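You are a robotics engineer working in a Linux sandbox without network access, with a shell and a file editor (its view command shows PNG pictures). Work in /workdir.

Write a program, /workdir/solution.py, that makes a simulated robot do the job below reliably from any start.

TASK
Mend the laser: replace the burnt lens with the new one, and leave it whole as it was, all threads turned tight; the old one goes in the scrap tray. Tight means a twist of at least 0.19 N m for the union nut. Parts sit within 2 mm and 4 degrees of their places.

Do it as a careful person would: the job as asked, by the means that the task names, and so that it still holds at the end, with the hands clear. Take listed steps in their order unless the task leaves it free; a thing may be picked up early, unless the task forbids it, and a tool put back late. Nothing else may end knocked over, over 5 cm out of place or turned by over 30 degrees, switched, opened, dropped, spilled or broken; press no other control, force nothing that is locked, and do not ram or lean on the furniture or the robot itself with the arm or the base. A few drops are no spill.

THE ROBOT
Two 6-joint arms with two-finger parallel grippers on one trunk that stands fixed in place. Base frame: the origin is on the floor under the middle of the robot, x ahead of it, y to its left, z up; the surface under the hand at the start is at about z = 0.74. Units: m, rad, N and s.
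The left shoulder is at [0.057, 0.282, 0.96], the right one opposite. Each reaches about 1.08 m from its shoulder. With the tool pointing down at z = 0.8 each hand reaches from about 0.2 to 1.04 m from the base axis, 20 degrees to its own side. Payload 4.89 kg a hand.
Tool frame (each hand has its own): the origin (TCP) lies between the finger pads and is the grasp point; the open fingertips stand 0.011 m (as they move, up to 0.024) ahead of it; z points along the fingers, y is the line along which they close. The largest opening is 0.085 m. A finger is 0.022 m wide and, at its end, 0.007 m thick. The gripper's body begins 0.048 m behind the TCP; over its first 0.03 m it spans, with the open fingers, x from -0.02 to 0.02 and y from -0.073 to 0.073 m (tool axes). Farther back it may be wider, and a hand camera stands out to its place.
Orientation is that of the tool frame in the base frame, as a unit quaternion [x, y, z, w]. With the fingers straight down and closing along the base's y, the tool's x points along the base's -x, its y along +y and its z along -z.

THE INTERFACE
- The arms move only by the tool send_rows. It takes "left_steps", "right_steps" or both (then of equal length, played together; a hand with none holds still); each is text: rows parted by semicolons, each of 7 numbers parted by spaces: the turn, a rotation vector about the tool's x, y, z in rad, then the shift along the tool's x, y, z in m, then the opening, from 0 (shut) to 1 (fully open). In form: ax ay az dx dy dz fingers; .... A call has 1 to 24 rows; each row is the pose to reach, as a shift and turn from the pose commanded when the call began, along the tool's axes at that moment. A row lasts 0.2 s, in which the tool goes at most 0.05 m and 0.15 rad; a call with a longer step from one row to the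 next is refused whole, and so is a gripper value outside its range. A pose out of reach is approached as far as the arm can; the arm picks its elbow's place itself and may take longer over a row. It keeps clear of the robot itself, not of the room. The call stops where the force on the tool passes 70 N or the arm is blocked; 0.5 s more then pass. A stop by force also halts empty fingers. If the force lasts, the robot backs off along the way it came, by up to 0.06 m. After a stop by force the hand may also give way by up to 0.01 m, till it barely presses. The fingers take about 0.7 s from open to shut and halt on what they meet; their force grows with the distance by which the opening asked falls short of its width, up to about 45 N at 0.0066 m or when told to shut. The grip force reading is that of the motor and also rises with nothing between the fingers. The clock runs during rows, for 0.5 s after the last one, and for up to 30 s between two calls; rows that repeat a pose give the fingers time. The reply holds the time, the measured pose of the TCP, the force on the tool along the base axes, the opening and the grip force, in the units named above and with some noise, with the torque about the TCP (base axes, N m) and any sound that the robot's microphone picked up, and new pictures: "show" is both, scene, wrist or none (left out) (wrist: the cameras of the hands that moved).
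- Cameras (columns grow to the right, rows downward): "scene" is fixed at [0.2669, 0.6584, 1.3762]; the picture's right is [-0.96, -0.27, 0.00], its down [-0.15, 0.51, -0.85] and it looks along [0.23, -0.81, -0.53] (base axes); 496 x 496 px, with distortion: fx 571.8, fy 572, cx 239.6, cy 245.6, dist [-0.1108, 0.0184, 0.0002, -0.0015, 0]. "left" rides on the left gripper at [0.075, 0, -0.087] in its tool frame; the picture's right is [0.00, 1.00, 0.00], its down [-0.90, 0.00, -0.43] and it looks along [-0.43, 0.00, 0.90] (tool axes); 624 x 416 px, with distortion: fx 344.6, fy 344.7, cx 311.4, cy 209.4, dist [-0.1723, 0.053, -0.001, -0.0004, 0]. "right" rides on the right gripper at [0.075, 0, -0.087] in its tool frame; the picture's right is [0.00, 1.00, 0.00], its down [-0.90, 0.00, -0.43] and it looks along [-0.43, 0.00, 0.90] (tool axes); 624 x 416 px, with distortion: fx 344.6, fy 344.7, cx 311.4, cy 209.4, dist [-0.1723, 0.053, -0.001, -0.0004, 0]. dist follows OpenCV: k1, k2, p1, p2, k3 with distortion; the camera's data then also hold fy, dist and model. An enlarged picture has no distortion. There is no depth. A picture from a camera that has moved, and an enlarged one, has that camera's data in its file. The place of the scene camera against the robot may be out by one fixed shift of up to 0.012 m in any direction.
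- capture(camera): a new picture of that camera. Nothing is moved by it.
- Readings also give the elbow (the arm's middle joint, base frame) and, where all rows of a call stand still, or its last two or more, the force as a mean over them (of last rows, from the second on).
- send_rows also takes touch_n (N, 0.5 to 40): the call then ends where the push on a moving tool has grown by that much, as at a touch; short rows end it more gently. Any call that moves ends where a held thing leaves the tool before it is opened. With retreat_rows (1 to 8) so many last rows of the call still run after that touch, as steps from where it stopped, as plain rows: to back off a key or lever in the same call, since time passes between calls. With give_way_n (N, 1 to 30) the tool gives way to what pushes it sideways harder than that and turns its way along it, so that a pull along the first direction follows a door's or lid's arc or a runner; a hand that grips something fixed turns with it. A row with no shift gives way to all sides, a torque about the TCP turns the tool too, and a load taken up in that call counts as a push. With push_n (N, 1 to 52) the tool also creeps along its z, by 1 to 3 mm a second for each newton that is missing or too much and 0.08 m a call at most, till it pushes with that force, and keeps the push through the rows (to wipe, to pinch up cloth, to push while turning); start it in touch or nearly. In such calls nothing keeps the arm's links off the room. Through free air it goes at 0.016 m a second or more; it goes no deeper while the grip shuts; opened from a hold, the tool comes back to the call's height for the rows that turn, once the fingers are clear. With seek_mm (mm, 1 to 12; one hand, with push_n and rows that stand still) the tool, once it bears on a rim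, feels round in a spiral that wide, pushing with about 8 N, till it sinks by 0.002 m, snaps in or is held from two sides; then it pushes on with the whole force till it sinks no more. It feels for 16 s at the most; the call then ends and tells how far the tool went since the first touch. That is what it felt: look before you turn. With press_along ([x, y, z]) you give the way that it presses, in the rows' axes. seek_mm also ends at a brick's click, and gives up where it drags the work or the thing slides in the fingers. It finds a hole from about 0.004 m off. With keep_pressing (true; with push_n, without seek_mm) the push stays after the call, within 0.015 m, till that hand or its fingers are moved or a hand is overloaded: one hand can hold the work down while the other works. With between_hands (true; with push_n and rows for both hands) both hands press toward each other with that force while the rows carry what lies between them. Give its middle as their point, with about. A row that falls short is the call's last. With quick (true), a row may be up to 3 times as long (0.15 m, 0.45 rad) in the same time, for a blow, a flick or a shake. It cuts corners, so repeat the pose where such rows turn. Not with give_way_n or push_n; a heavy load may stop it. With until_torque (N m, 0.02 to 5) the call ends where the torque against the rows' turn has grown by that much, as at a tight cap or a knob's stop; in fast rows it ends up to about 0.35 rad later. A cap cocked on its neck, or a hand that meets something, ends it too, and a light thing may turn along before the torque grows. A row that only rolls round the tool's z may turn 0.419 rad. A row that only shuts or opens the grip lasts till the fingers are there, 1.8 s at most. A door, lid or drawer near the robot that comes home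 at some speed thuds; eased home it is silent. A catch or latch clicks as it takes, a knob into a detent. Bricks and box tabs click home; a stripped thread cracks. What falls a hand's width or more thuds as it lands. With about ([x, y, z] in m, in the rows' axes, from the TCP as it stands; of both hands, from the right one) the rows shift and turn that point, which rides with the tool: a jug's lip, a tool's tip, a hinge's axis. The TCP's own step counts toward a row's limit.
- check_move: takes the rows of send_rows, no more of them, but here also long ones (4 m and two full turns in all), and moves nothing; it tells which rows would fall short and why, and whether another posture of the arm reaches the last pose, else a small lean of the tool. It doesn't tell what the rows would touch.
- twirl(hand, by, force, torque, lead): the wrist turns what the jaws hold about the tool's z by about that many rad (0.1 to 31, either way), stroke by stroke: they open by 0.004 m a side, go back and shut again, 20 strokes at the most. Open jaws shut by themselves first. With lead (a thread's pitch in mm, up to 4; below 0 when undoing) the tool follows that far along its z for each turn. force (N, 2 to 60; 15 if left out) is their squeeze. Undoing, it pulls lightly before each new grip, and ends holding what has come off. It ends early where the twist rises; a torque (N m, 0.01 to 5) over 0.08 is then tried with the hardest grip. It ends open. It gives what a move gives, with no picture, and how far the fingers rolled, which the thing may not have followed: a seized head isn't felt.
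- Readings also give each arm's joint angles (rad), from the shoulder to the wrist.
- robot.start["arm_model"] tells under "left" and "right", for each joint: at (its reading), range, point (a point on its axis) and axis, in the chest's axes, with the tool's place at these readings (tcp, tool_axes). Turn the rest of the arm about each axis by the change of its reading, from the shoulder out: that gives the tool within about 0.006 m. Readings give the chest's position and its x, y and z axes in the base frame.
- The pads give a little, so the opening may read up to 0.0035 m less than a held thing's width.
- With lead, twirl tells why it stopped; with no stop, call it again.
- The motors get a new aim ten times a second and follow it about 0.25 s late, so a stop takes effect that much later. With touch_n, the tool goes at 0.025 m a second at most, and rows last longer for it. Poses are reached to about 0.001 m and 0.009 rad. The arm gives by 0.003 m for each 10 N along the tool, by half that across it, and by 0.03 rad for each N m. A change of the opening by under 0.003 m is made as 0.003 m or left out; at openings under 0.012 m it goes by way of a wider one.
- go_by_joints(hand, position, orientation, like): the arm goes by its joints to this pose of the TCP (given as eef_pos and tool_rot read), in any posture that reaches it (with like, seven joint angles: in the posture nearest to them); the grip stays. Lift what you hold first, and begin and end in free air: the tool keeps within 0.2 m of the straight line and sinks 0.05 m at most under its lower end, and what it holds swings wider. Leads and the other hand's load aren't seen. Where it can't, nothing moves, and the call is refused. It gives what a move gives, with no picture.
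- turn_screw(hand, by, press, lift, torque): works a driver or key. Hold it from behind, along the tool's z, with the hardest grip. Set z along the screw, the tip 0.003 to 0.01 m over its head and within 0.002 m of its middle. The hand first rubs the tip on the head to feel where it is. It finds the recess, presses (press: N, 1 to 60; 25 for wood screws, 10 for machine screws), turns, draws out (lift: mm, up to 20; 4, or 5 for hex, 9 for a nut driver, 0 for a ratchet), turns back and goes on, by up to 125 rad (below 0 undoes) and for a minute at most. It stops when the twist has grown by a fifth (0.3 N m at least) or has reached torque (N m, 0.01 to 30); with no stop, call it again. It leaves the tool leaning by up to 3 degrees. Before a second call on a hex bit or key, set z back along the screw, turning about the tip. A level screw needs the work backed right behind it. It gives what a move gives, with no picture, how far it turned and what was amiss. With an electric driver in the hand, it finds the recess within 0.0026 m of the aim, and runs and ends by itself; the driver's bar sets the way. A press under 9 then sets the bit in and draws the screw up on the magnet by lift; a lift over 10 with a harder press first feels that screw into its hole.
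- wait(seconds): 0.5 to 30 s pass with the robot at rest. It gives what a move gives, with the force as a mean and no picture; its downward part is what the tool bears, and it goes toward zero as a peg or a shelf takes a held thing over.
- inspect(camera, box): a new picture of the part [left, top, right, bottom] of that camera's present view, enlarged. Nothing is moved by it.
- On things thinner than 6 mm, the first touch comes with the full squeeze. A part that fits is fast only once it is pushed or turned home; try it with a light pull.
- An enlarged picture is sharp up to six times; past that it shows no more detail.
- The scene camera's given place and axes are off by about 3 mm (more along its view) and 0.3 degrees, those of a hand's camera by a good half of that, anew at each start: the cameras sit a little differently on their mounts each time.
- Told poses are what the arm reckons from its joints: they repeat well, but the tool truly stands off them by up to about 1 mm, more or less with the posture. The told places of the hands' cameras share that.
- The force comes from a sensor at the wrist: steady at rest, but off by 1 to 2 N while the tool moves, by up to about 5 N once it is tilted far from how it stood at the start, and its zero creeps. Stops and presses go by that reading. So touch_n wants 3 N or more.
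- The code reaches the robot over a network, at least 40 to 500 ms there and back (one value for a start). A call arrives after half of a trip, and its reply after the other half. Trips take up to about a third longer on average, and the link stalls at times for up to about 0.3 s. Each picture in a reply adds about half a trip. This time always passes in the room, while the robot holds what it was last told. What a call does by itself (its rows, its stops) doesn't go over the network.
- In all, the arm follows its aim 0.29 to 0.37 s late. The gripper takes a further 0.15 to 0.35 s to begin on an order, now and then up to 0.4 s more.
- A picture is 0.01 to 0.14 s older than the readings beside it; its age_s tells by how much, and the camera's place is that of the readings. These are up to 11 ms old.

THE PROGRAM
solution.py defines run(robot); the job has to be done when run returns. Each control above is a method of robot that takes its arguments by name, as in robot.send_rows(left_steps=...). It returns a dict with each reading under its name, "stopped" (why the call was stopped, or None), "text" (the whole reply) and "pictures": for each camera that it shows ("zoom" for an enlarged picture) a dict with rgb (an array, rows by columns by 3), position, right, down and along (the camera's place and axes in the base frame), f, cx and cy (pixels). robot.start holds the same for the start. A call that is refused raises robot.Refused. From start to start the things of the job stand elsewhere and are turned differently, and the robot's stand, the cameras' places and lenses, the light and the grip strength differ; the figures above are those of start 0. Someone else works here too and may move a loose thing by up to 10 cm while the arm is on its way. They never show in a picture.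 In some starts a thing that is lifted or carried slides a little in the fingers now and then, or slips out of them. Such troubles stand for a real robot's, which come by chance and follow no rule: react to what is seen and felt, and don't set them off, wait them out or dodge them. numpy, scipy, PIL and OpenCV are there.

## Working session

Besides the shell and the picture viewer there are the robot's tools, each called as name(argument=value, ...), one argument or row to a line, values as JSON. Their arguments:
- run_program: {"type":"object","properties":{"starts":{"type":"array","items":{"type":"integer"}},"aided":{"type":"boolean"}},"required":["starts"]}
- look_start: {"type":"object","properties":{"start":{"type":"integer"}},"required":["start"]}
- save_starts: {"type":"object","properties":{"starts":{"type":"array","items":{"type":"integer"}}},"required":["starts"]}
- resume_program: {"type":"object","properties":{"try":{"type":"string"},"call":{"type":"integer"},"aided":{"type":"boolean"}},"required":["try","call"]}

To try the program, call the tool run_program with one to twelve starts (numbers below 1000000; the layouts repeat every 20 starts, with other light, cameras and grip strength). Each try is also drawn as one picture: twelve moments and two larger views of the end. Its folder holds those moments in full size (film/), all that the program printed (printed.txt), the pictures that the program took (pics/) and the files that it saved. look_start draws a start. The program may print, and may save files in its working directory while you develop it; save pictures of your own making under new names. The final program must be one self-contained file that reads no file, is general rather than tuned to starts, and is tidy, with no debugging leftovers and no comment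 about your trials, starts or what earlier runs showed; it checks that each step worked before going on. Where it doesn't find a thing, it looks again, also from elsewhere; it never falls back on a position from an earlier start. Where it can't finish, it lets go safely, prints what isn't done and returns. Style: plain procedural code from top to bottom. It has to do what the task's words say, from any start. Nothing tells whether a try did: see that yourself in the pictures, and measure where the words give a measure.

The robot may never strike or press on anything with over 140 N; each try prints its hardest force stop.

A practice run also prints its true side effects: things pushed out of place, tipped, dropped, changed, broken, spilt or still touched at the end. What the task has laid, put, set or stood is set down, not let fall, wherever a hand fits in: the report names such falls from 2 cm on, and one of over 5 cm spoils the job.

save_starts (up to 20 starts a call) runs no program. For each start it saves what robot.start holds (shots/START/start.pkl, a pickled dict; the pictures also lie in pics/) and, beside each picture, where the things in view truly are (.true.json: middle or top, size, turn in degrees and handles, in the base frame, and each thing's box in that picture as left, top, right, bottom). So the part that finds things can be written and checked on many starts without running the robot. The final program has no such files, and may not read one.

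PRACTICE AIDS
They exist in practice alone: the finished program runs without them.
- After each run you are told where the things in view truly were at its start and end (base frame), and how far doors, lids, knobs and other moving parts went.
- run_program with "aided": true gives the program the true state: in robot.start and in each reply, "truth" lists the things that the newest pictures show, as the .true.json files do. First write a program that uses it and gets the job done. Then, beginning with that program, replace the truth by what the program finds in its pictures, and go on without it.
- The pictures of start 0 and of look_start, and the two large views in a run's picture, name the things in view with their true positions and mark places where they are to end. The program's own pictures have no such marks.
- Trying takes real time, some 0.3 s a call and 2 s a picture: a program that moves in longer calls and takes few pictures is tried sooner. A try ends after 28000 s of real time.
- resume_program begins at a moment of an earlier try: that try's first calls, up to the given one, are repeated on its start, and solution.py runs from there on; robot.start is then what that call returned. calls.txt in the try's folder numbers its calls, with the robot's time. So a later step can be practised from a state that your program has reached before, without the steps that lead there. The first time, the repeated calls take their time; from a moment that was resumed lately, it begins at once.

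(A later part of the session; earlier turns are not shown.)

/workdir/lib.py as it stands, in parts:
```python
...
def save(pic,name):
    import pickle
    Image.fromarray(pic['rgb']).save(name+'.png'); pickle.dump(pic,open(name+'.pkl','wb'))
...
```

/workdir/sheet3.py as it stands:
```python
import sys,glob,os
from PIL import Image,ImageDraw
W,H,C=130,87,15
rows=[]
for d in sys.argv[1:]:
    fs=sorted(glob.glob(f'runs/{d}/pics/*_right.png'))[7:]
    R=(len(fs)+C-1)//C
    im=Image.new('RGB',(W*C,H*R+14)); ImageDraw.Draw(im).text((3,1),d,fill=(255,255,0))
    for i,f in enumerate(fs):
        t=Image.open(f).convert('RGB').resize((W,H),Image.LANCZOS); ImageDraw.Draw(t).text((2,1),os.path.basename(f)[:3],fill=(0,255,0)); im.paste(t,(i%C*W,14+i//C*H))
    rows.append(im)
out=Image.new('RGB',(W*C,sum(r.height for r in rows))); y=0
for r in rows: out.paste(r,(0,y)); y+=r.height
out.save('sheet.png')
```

View /workdir/sheet.png

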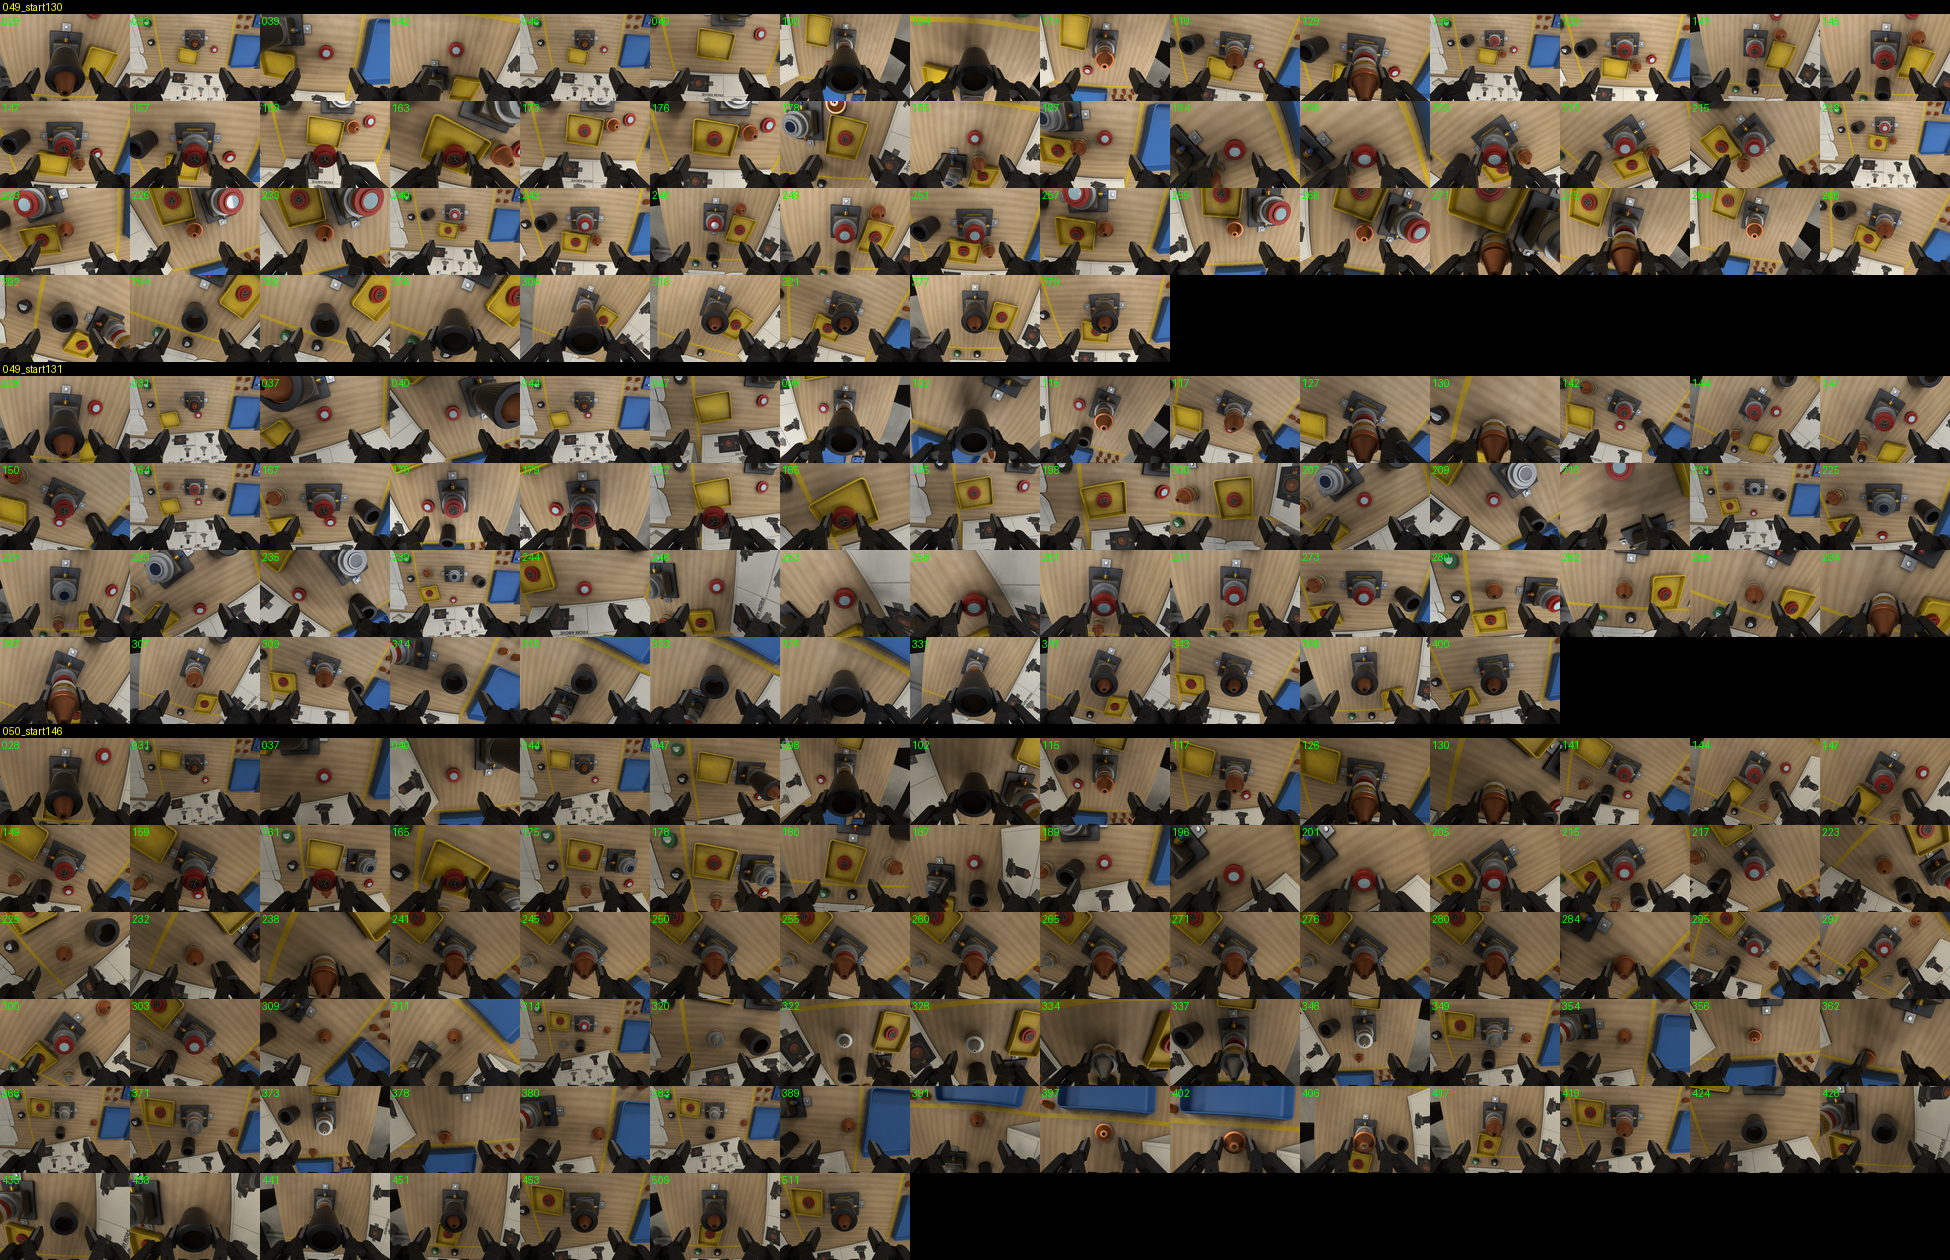

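```bash
cd /workdir && cat > sheet4.py <<'E'
import sys,glob,os
from PIL import Image,ImageDraw
W,H,C=312,208,6
rows=[]
for spec in sys.argv[1:]:
    d,ids=spec.split(':'); ids=ids.split(',')
    R=(len(ids)+C-1)//C
    im=Image.new('RGB',(W*C,H*R+14)); ImageDraw.Draw(im).text((3,1),d,fill=(255,255,0))
    for i,n in enumerate(ids):
        f=f'runs/{d}/pics/{int(n):03d}_right.png'
        if not os.path.exists(f): print('no',f); continue
        t=Image.open(f).convert('RGB').resize((W,H),Image.LANCZOS); ImageDraw.Draw(t).text((2,1),n,fill=(0,255,0)); im.paste(t,(i%C*W,14+i//C*H))
    rows.append(im)
out=Image.new('RGB',(W*C,sum(r.height for r in rows))); y=0
for r in rows: out.paste(r,(0,y)); y+=r.height
out.save('sheet.png')
E
for d in 049_start130 049_start131 050_start146; do echo $d; ls runs/$d/pics/*_right.png | xargs -n1 basename | cut -c1-3 | tr '\n' ' '; echo; grep -i -n -E "thud|left the|leaves|slip|slid|crack" runs/$d/calls.txt | cut -c1-260 | head; done; head -3 runs/049_start130/calls.txt; ls runs/049_start130; echo; grep -i -c -E "thud" runs/049_start*/calls.txt runs/050_start*/calls.txt
```

```text
049_start130
000 005 007 009 012 015 019 029 033 039 042 046 049 100 104 117 119 129 136 139 141 145 147 157 159 163 173 176 178 185 187 194 199 203 213 215 218 223 226 233 240 243 246 249 251 257 259 266 271 275 284 286 292 294 300 306 309 318 321 377 379 
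049_start131
000 004 007 009 012 014 018 028 031 037 040 044 047 098 102 115 117 127 130 142 144 147 150 164 167 170 179 182 185 195 198 200 207 209 216 221 225 227 233 235 239 244 246 253 258 261 271 273 280 282 288 294 297 307 309 314 316 323 328 331 341 343 398 400 
050_start146
000 004 007 009 012 014 018 028 031 037 040 044 047 098 102 115 117 126 130 141 144 147 149 159 161 165 175 178 180 187 189 196 201 205 215 217 223 225 232 238 241 245 250 255 260 265 271 276 280 284 295 297 300 303 309 311 314 320 322 328 334 337 346 349 354 356 362 368 371 373 378 380 383 389 391 397 402 406 417 419 424 426 433 438 441 451 453 509 511 
1 2.9 s send_rows
2 4.1 s send_rows
3 7.0 s send_rows
calls.txt
film
film.png
pics
printed.txt
solution.py

runs/049_start130/calls.txt:0
runs/049_start131/calls.txt:0
runs/049_start132/calls.txt:0
runs/049_start133/calls.txt:0
runs/049_start134/calls.txt:0
runs/049_start135/calls.txt:0
runs/049_start136/calls.txt:0
runs/049_start137/calls.txt:0
runs/049_start138/calls.txt:0
runs/049_start139/calls.txt:0
runs/050_start140/calls.txt:0
runs/050_start141/calls.txt:0
runs/050_start142/calls.txt:0
runs/050_start143/calls.txt:0
runs/050_start144/calls.txt:0
runs/050_start145/calls.txt:0
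runs/050_start146/calls.txt:0
runs/050_start147/calls.txt:0
runs/050_start148/calls.txt:0
runs/050_start149/calls.txt:0
```

```bash
cd /workdir && python sheet4.py 049_start130:119,129,136,139,223,226,233,240,257,266,271,275 049_start131:147,150,164,209,216,221 050_start146:232,238,241,284,295,320,328,337,362,397,402,417 && sed -n 105,130p runs/049_start130/calls.txt
```

```text
105 213.4 s send_rows
106 215.6 s send_rows
107 215.9 s capture
108 218.1 s send_rows
109 219.9 s send_rows
110 220.3 s capture
111 223.9 s send_rows
112 224.2 s capture
113 225.9 s send_rows
114 227.3 s send_rows
115 227.7 s capture
116 231.3 s send_rows
117 231.6 s capture
118 234.4 s send_rows
119 235.9 s send_rows
120 237.1 s send_rows
121 238.5 s send_rows
122 239.7 s send_rows
123 241.7 s send_rows
124 244.4 s send_rows
125 246.1 s send_rows
126 246.4 s capture
127 249.1 s send_rows
128 249.5 s capture
129 251.7 s send_rows
130 253.4 s send_rows
```

View /workdir/sheet.png

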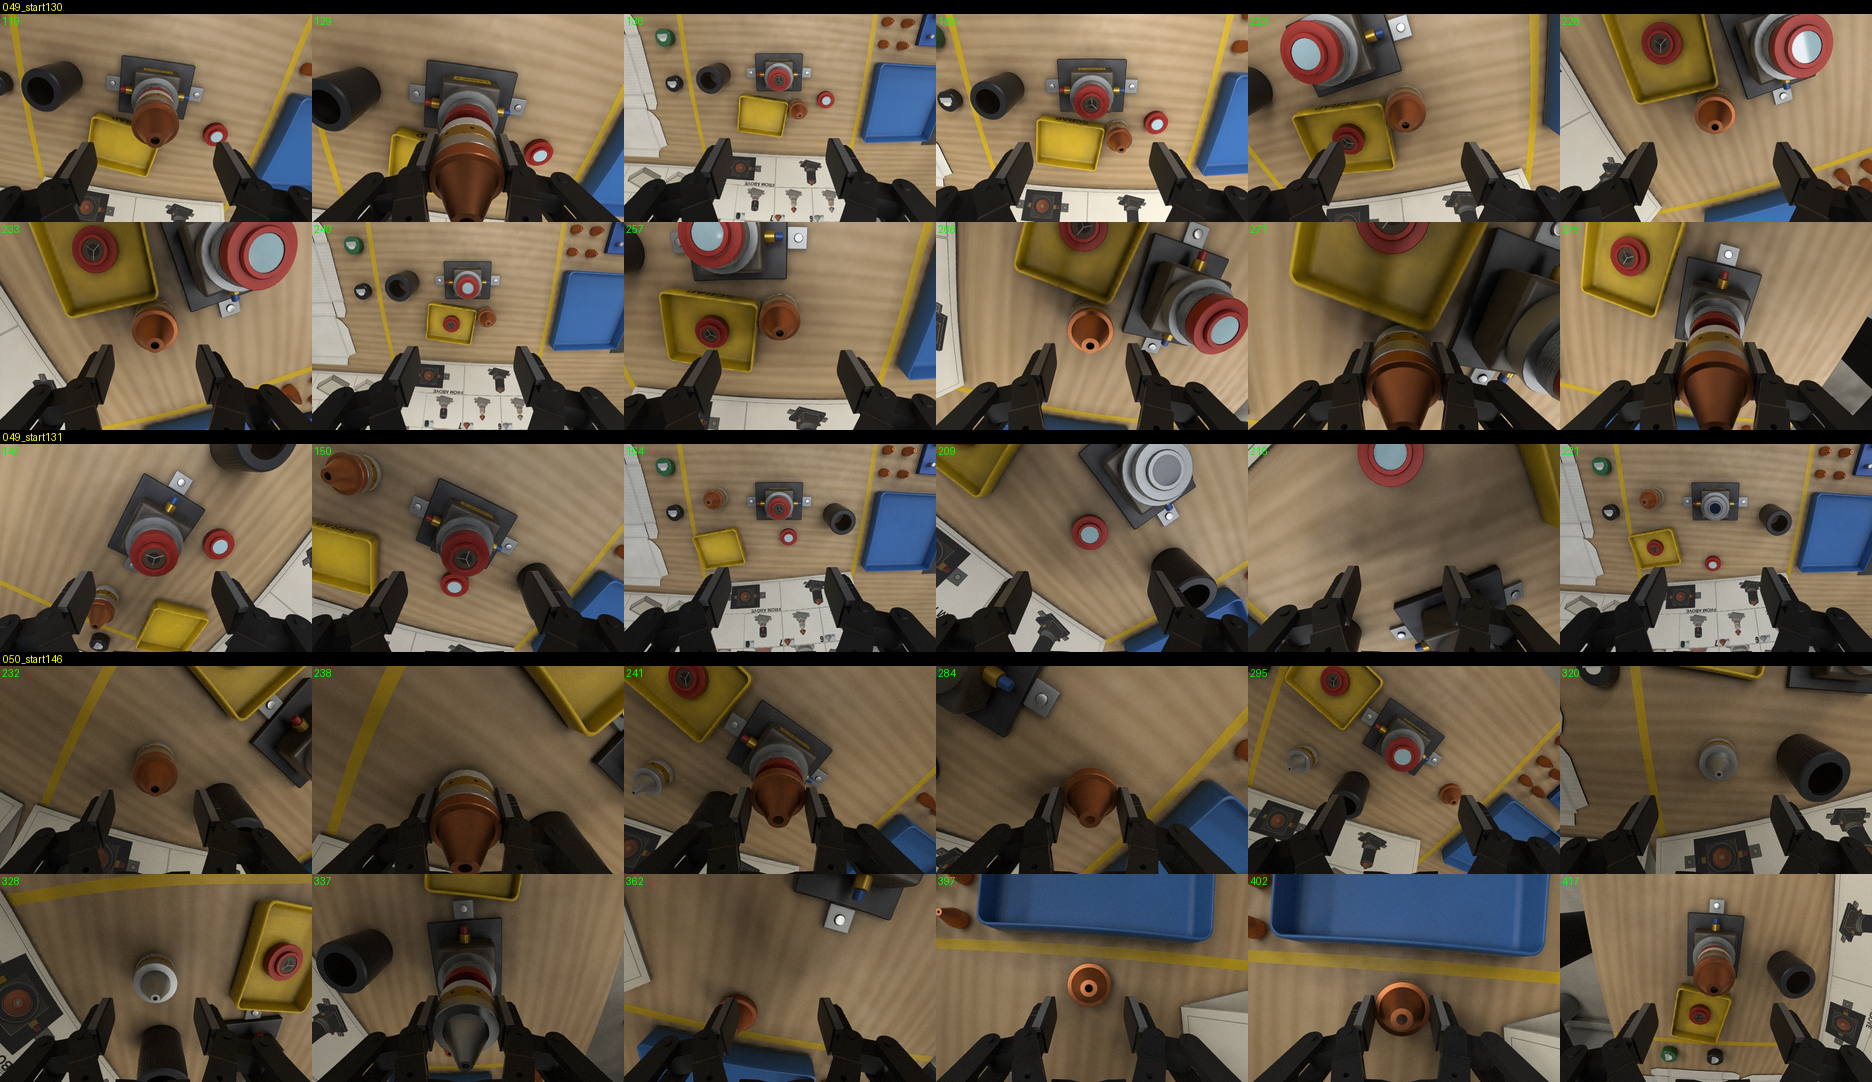

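```bash
cd /workdir && python sheet3.py 049_start133 049_start134 049_start137 050_start148 050_start149; for d in 049_start133 049_start134 049_start137 050_start148 050_start149 050_start142; do echo $d; ls runs/$d/pics/*_right.png | xargs -n1 basename | cut -c1-3 | tr '\n' ' '; echo; done
```

```text
049_start133
000 005 007 009 012 014 018 027 031 037 039 043 046 049 052 103 107 120 122 133 136 148 150 153 155 165 168 171 181 187 190 196 198 205 210 214 223 226 232 234 241 246 250 259 262 267 269 276 281 284 294 296 354 356 
049_start134
000 005 007 010 012 015 019 029 033 039 042 046 049 100 109 112 114 118 120 129 133 144 147 150 152 162 164 168 178 181 183 190 192 199 205 208 218 220 226 229 235 241 244 254 256 258 264 266 272 278 281 291 293 349 351 
049_start137
000 005 007 010 012 015 019 029 033 035 041 044 048 052 103 106 119 122 131 134 146 148 151 154 164 166 169 179 186 188 195 197 204 209 212 222 224 231 233 240 245 249 258 261 266 268 275 280 283 293 295 381 383 
050_start148
000 004 007 009 012 014 018 027 031 037 039 043 046 049 052 102 106 119 121 130 133 145 147 150 153 163 165 168 178 185 187 194 196 203 208 212 221 223 230 232 239 244 248 257 260 265 267 274 279 282 292 294 351 353 
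050_start149
000 005 007 009 012 014 018 028 032 038 041 045 048 099 103 116 118 128 135 138 140 144 146 156 158 162 172 178 180 187 189 196 202 205 215 217 220 226 228 235 240 243 253 255 261 263 269 275 278 288 290 348 350 
050_start142
000 005 007 009 012 014 018 027 031 037 039 043 047 097 101 114 116 125 129 140 143 146 148 158 160 164 174 177 179 186 188 195 201 204 214 216 222 224 231 236 240 249 252 257 259 266 271 274 284 286 344 346 
```

View /workdir/sheet.png

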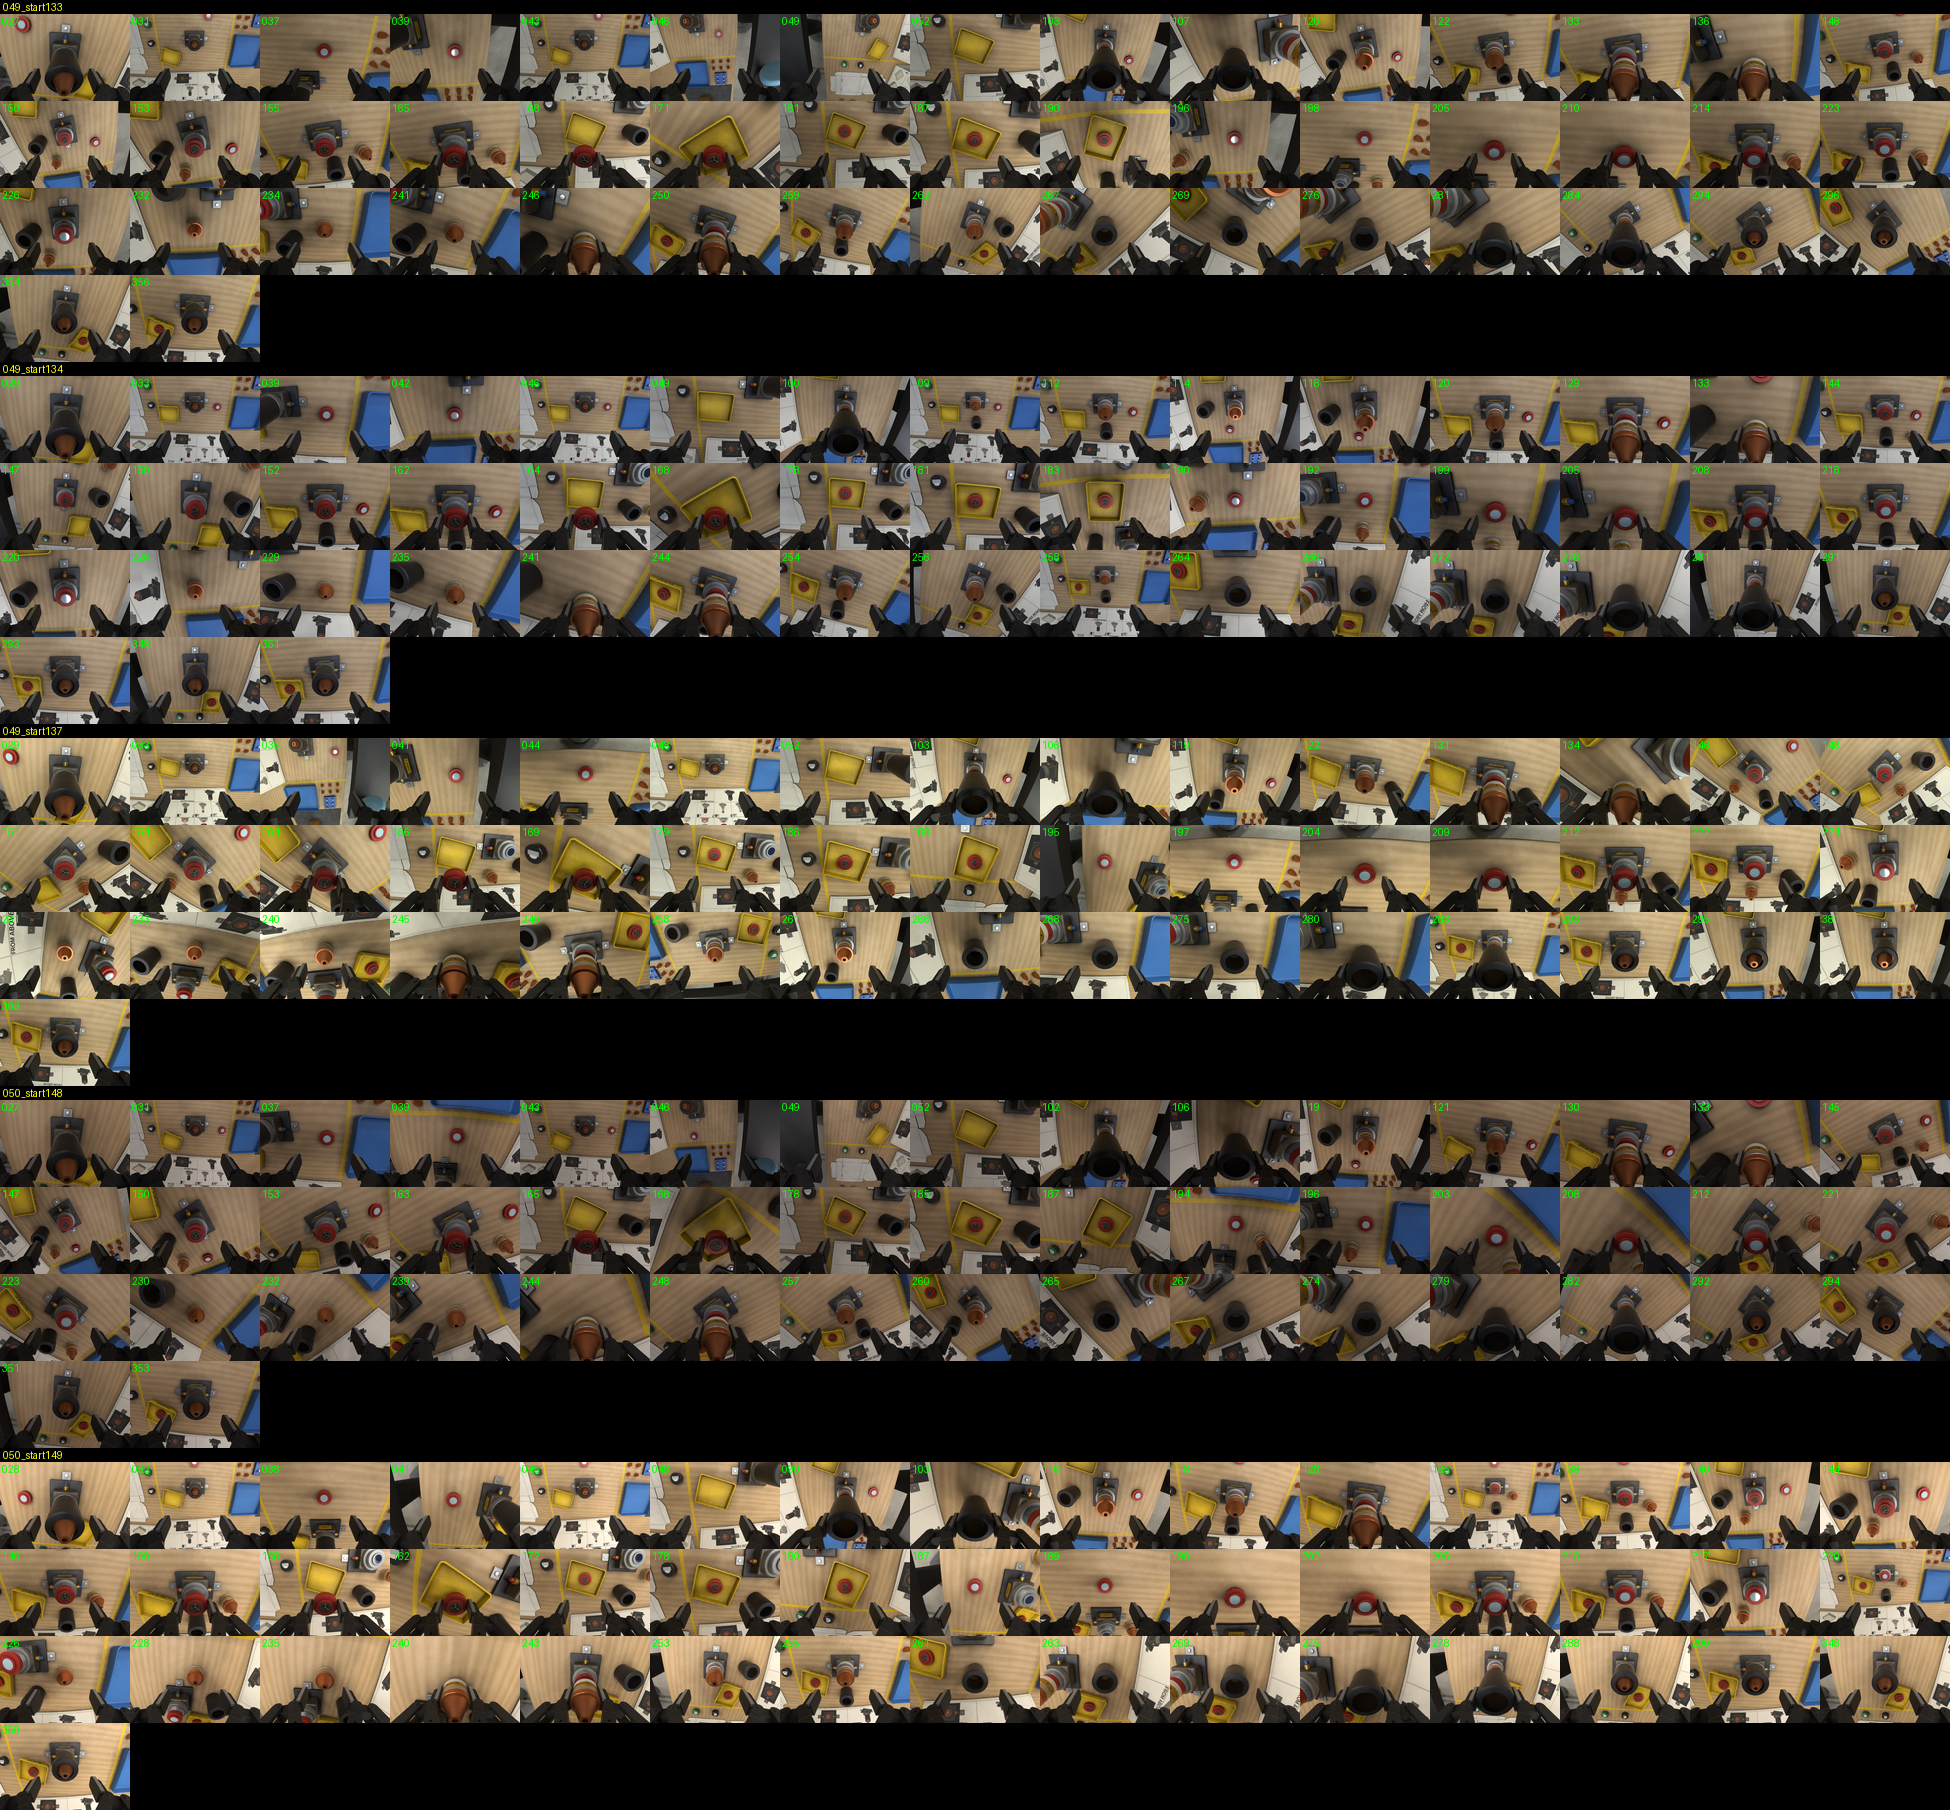

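```bash
cd /workdir && wc -l solution.py && grep -n "^def \|^class \|^import\|^from" solution.py | tr '\n' ';' | cut -c1-6000; echo; grep -n -i -E "open\(|truth|pickle|start ?[0-9]|debug|trial|imwrite|\.save\(" solution.py; grep -n "print(" solution.py
```

```text
1229 solution.py
7:from functools import lru_cache;8:from types import SimpleNamespace;10:import cv2;11:import numpy as np;12:from scipy.ndimage import binary_fill_holes, distance_transform_edt, label;13:from scipy.spatial.transform import Rotation;73:class Slipped(Exception):;77:class Stuck(Exception):;83:def apart(points, point):;88:def circle(radius, height, count=16):;93:def grid_round(centre, half, step):;100:def pile_of(*names):;120:def thing_at(pile, foot, axis=UP):;130:def resting_poses(pile, point, by_a_wall):;140:def in_sight(thing, points, eye):;153:def ramp(value, zero, one):;157:def colour_maps(rgb, wood_saturation):;186:def gradients(rgb):;191:def project(pic, points):;203:def sample(image, pixels):;208:def share(pic, colour, points, places):;215:def peaks(places, score, least, spacing):;224:def likeness(pics, thing, shifts):;237:def contrast(pics, thing, shifts):;249:def rims_in_view(pic, thing):;260:def fit_rims(pics, thing, shifts, turns=(), blurs=BLURS):;294:def recognise(pics, guesses, span, trust):;331:def take_picture(job):;362:def tool_turn(yaw, lean=0.0):;367:def load_at(job, position, turn):;372:def note_readings(job, reply):;380:def set_aim(job, position, turn):;388:def send(job, rows, **stops):;402:def move(job, target, yaw=None, lean=None, step=0.04, **stops):;421:def travel(job, target, yaw, lean=0.0):;439:def set_fingers(job, opening):;444:def roll(job, angle, rise=0.0, step=0.4, **stops):;450:def spare_reach(job, position, yaw, lean=0.0):;459:def within_reach(job, position):;465:def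 park_left_arm(robot):;476:def known_things(job, head_height=HEAD_HEIGHT):;482:def table_in_view(job, pic, head_height=HEAD_HEIGHT):;492:def beyond_tray(job, points):;499:def known_floor(job):;504:def large_thing_between(job, start, end):;511:def height_map(job, spared=lambda points: False):;529:def room(job, heights, poses, opening):;554:def roomiest(job, poses, gaps, bonus=0.0):;561:def parking_pose(job, lean):;586:def find_head(job):;602:def measure_head(job):;630:def on_seat(job, *names):;635:def look_over(job, heights, point, level):;657:def search_views(job):;663:def blobs(job, pic, names, least):;683:def locate(job, names):;713:def find_on_head(job, names):;730:def spot_tray(job, pic):;757:def locate_tray(job):;776:def grip_position(thing, yaw, lean):;785:def righting_lean(axis, lean):;795:def choose_grip(job, thing):;822:def close_on(job, thing, width):;832:def reach_for(job, thing, yaw, lean, opening):;852:def look_at_load(job):;869:def lift(job, rise):;879:def clear_of_walls(job, thing):;903:def take(job, thing):;914:def position_for(job, place, yaw, lean):;920:def is_down(job, level):;928:def let_go(job):;937:def set_down(job, place, yaw, lean):;952:def park(job):;963:def make_room(job, thing):;972:def resting_level(job, pile):;977:def seat_on_head(job):;997:def recover(job):;1008:def comes_free(job, nut):;1020:def nut_at(job, level):;1026:def unscrew(job, level):;1045:def tighten(job, zero):;1057:def screw_on(job):;1083:def take_off(job, names):;1101:def set_in_tray(job):;1113:def scrap(job, names):;1132:def put_on(job, names):;1164:def restore(job, names):;1172:def fasten(job, names):;1181:def survey(job, names):;1190:def withdraw(job):;1206:def run(robot):;

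1178:    print(f'The nut is on its seat and tight at {twist:.2f} N m.')
1226:        print('The laser is mended.')
1228:        print(f'Stopped: {str(trouble) or "a part slipped"}. Not done: {"; ".join(name for name, _, _ in steps)}.')
```

```bash
cd /workdir && python - <<'E'
import ast
src=open('solution.py').read()
t=ast.parse(src)
L=src.splitlines()
for n in t.body:
    if isinstance(n,ast.FunctionDef) and any(k in n.name for k in ('park','carry','set_down','run','hold','put')):
        print('\n'.join(L[n.lineno-1:n.end_lineno])); print()
E
```

```text
def park_left_arm(robot):
    position = np.array(robot.start['left_eef_pos'], float)
    way = np.array([min(position[0], 0.45), max(position[1], 0.5), max(position[2], 1.12)]) - position
    shift = Rotation.from_quat(robot.start['left_tool_rot']).inv().apply(way)
    count = min(int(np.linalg.norm(way) / 0.04) + 1, 24)
    rows = [' '.join(f'{value:.4f}' for value in (0, 0, 0, *shift * (row + 1) / count, 1)) for row in range(count)]
    robot.send_rows(left_steps='; '.join(rows))

def parking_pose(job, lean):
    """A place on bare table near the head, and a yaw, with room for the held pile and for the hand; or None."""
    heights = height_map(job)
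    free = (CELL * distance_transform_edt((heights == 0) & job.wood))[::3, ::3].ravel()
    places = job.cells[::3, ::3].reshape(-1, 3)
    distance = apart(places, job.shoulder)
    merit = 1 + np.minimum(free, 0.07) - 0.1 * apart(places, job.head) - 0.3 * np.maximum(distance - 0.8, 0)
    # On the robot's side of the head, a part that slips is the likeliest to roll off the table.
    merit -= 0.15 * np.maximum(job.head[0] - places[:, 0], 0)
    merit[(free < job.held.radius + 0.008) | (distance > 0.88)] = 0
    # A pile that is left lying should have room for the hand to lean either way when it is taken again.
    lying = load_at(job, job.position, tool_turn(0, lean)).axis[2] < 0.7
    leans = [lean, -MOST_LEAN, MOST_LEAN] if lying else [lean]
    choices = []
    for value, place in peaks(places, merit, 0, 0.04)[:12]:
        options = [[(position_for(job, place, yaw, lean), yaw, tilt) for yaw in job.yaw + YAWS] for tilt in leans]
        gaps = np.array([room(job, heights, poses, job.width + 0.014) for poses in options])
        (_, yaw, _), gap = roomiest(job, options[0], np.minimum(gaps[0], np.maximum(gaps.min(0), 0.002)))
        if gap > 0:
            choices.append((value + 2 * min(gap, 0.02), len(choices), place, yaw))
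    return max(choices)[2:] if choices else None

def set_down(job, place, yaw, lean):
    """Set the held pile down on the table or in the tray. Returns False, still holding it, if something is beneath."""
    travel(job, position_for(job, place + 0.03 * UP, yaw, lean), yaw, lean)
    if load_at(job, job.position, job.turn).upright:
        look_at_load(job)
    for level, step in ((0.006, 0.004), (-0.014, 0.001), (-0.034, 0.001)):
        if move(job, position_for(job, place + level * UP, yaw, lean), step=step, touch_n=4):
            break
    if not is_down(job, place[2] + 0.009):
        return False
    job.loose[job.held.pile.names[0]] = load_at(job, job.position, job.turn)
    let_go(job)
    return True

def park(job):
    """Set the held pile down on free table, as nearly upright as the hand can turn it."""
    for lean in [righting_lean(job.held.axis, job.lean)] * 3 + [0.0]:
        pose = parking_pose(job, lean)
        if pose and set_down(job, *pose, lean):
            return
        if pose:
            job.wood[apart(job.cells, pose[0]) < 0.04] = False
    raise Stuck('there is no free place on the table to park a part')

def put_on(job, names):
    """Fetch these parts from the table and seat them on the head, lowest first."""
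    askew = None
    for _ in range(TRIES + 3 * len(names)):
        thing, askew = askew or clear_of_walls(job, locate(job, names)), None
        try:
            make_room(job, thing)
            take(job, thing)
            if not thing.upright:
                park(job)
                continue
            if seat_on_head(job):
                let_go(job)
            else:
                park(job)
        except Slipped:
            recover(job)
        thing = find_on_head(job, names)
        if thing is None:
            if names[0] in BENEATH:
                restore(job, BENEATH[names[0]])
            continue
        job.loose.pop(names[0], None)
        if apart(thing.foot, job.head) > 0.0018 or thing.foot[2] > resting_level(job, thing.pile) + 0.002:
            askew = thing
        else:
            names = names[len(thing.pile.names):]
            if not names:
                return
    raise Stuck(f'the {names[0]} could not be seated')

def run(robot):
    job = SimpleNamespace(robot=robot, shoulder=np.array(robot.start['chest position']) + [0.06, -0.42, 0],
                          opening=FULL_OPENING, held=None, slipped=False, failed_grips=[],
                          camera_error=np.zeros(3), wood_saturation=0.28,
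                          table=0.74, head=None, tray=None, loose={}, cells=None, wood=None, ever_bare=None)
    note_readings(job, robot.start)
    set_aim(job, job.position, job.turn)
    steps = [('find the head, the new lens and the scrap tray', survey, ('new lens',)),
             ('unscrew the nut', take_off, ('nut',)),
             ('take the rings and cones off', take_off, STACK),
             ('put the burnt lens in the scrap tray', scrap, ('burnt lens',)),
             ('fit the new lens', put_on, ('new lens',)),
             ('put the rings and cones back', put_on, STACK),
             ('put the nut back', put_on, ('nut',)),
             ('tighten the nut', fasten, ('nut',))]
    try:
        while steps:
            _, step, names = steps[0]
            step(job, names)
            steps.pop(0)
        print('The laser is mended.')
    except Exception as trouble:
        print(f'Stopped: {str(trouble) or "a part slipped"}. Not done: {"; ".join(name for name, _, _ in steps)}.')
    withdraw(job)
```

```bash
cd /workdir && sed -n '388,401p;997,1007p;1083,1100p' solution.py; python - <<'E'
import glob,os
# calls between successive hand pictures, for the tries with the usual count of pictures
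for d in sorted(glob.glob('runs/049_start*')+glob.glob('runs/050_start*')):
    n=[int(os.path.basename(f)[:3]) for f in sorted(glob.glob(d+'/pics/*_right.png'))]
    if len(n)==52: print(d[-3:], ' '.join(f'{b-a:2d}' for a,b in zip(n[12:],n[13:])))
E
cmp solution.py runs/049_start130/solution.py && cmp solution.py runs/050_start149/solution.py && echo "solution.py is the file that ran"
```

```text
def send(job, rows, **stops):
    """Play rows of (turn, shift) with the present opening. Returns whether the call was stopped."""
    text = '; '.join(' '.join(f'{value:.5f}' for value in (*row, job.opening / FULL_OPENING)) for row in rows)
    reply = job.robot.send_rows(right_steps=text, **stops)
    note_readings(job, reply)
    if reply['stopped'] or 'out of reach' in reply['text']:
        set_aim(job, job.position, job.turn)
    else:
        set_aim(job, job.aim + job.aim_turn.apply(rows[-1][3:]), job.aim_turn * Rotation.from_rotvec(rows[-1][:3]))
    if job.held and (job.width < 0.03 or 'left the tool' in reply['text']):
        raise Slipped
    return bool(reply['stopped'])


def recover(job):
    """After a slip or a missed grip, open the fingers, rise clear and map the table anew."""
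    job.held, job.slipped = None, True
    set_fingers(job, max(job.opening, job.width + 0.004))
    set_fingers(job, max(job.opening, 0.07))
    travel(job, *search_views(job)[0])
    job.tray = spot_tray(job, take_picture(job)) or job.tray


# ---------------------------------------------------------------- the thread

def take_off(job, names):
    """Take these parts off the head and park them."""
    thing = on_seat(job, *names)
    for _ in range(TRIES):
        try:
            if names == ('nut',) and thing.upright:
                unscrew(job, thing.foot[2])
            else:
                take(job, thing)
            park(job)
        except Slipped:
            recover(job)
        thing = find_on_head(job, names)
        if thing is None:
            return
    raise Stuck(f'the {names[0]} could not be taken off')


132 51  3 13  3  9  3 12  2  3  3 10  2  3 10  3  3  6  2  7  6  3 10  2  7  2  7  5  3 10  2  6  2  6  6  3 10  2 80  2
135 52  3 13  3  9  3 12  2  4  2 10  2  4 10  3  2  7  2  8  5  4  9  3  6  2  7  5  4  9  3  5  2  7  5  3 10  2 56  2
136 51  3 13  3  9  3 12  2  3  3 10  2  3 10  3  3  7  2  7  5  3 10  2  7  2  7  6  3 10  2  5  2  7  5  3 10  2 58  2
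138 52  4 13  2 10  3 12  2  3  2 10  3  3 10  3  3  6  3  6  6  3 10  2  7  2  7  5  3 10  2  6  2  6  6  3 10  2 84  2
139 50  4 13  2 10  3 12  2  3  2 10  3  3 10  4  2  6  3  8  5  3 10  2  7  2  7  5  4  9  2  6  2  7  5  3 10  2 56  2
140 51  3 13  3  9  4 11  2  4  2 10  2  4 10  3  2  7  2  8  6  3 10  2  7  2  7  5  3 10  2  6  2  6  6  3 10  2 80  2
141 51  4 13  2  9  4 11  3  3  2 10  2  4 10  3  2  7  2  7  5  4  9  3  6  2  7  5  4  9  3  5  2  7  5  3 10  2 58  2
142 50  4 13  2  9  4 11  3  3  2 10  2  4 10  3  2  7  2  7  6  3 10  2  6  2  7  5  4  9  3  5  2  7  5  3 10  2 58  2
143 51  4 13  2 10  3 12  2  3  3 10  2  3 10  3  3  6  3  6  6  3 10  2  7  2  7  5  4  9  2  6  2  7  5  3 10  2 56  2
144 50  4 13  2  9  4 11  3  3  2 10  2  4 10  6  2  7  2  7  6  3 10  2  6  2  7  5  4  9  3  5  2  7  5  3 10  2 55  2
145 51  4 13  2 11  3 12  2  3  3 10  2  3 10  7  2  7  2  7  5  3 10  2  7  2  7  5  4  9  3  5  2  7  5  3 10  2 58  2
147 51  4 13  3  9  3 12  2  3  3 10  2  3 10  7  2  7  2  7  5  4  9  3  6  2  7  5  4  9  3  5  2  7  5  3 10  2 59  2
solution.py is the file that ran
```

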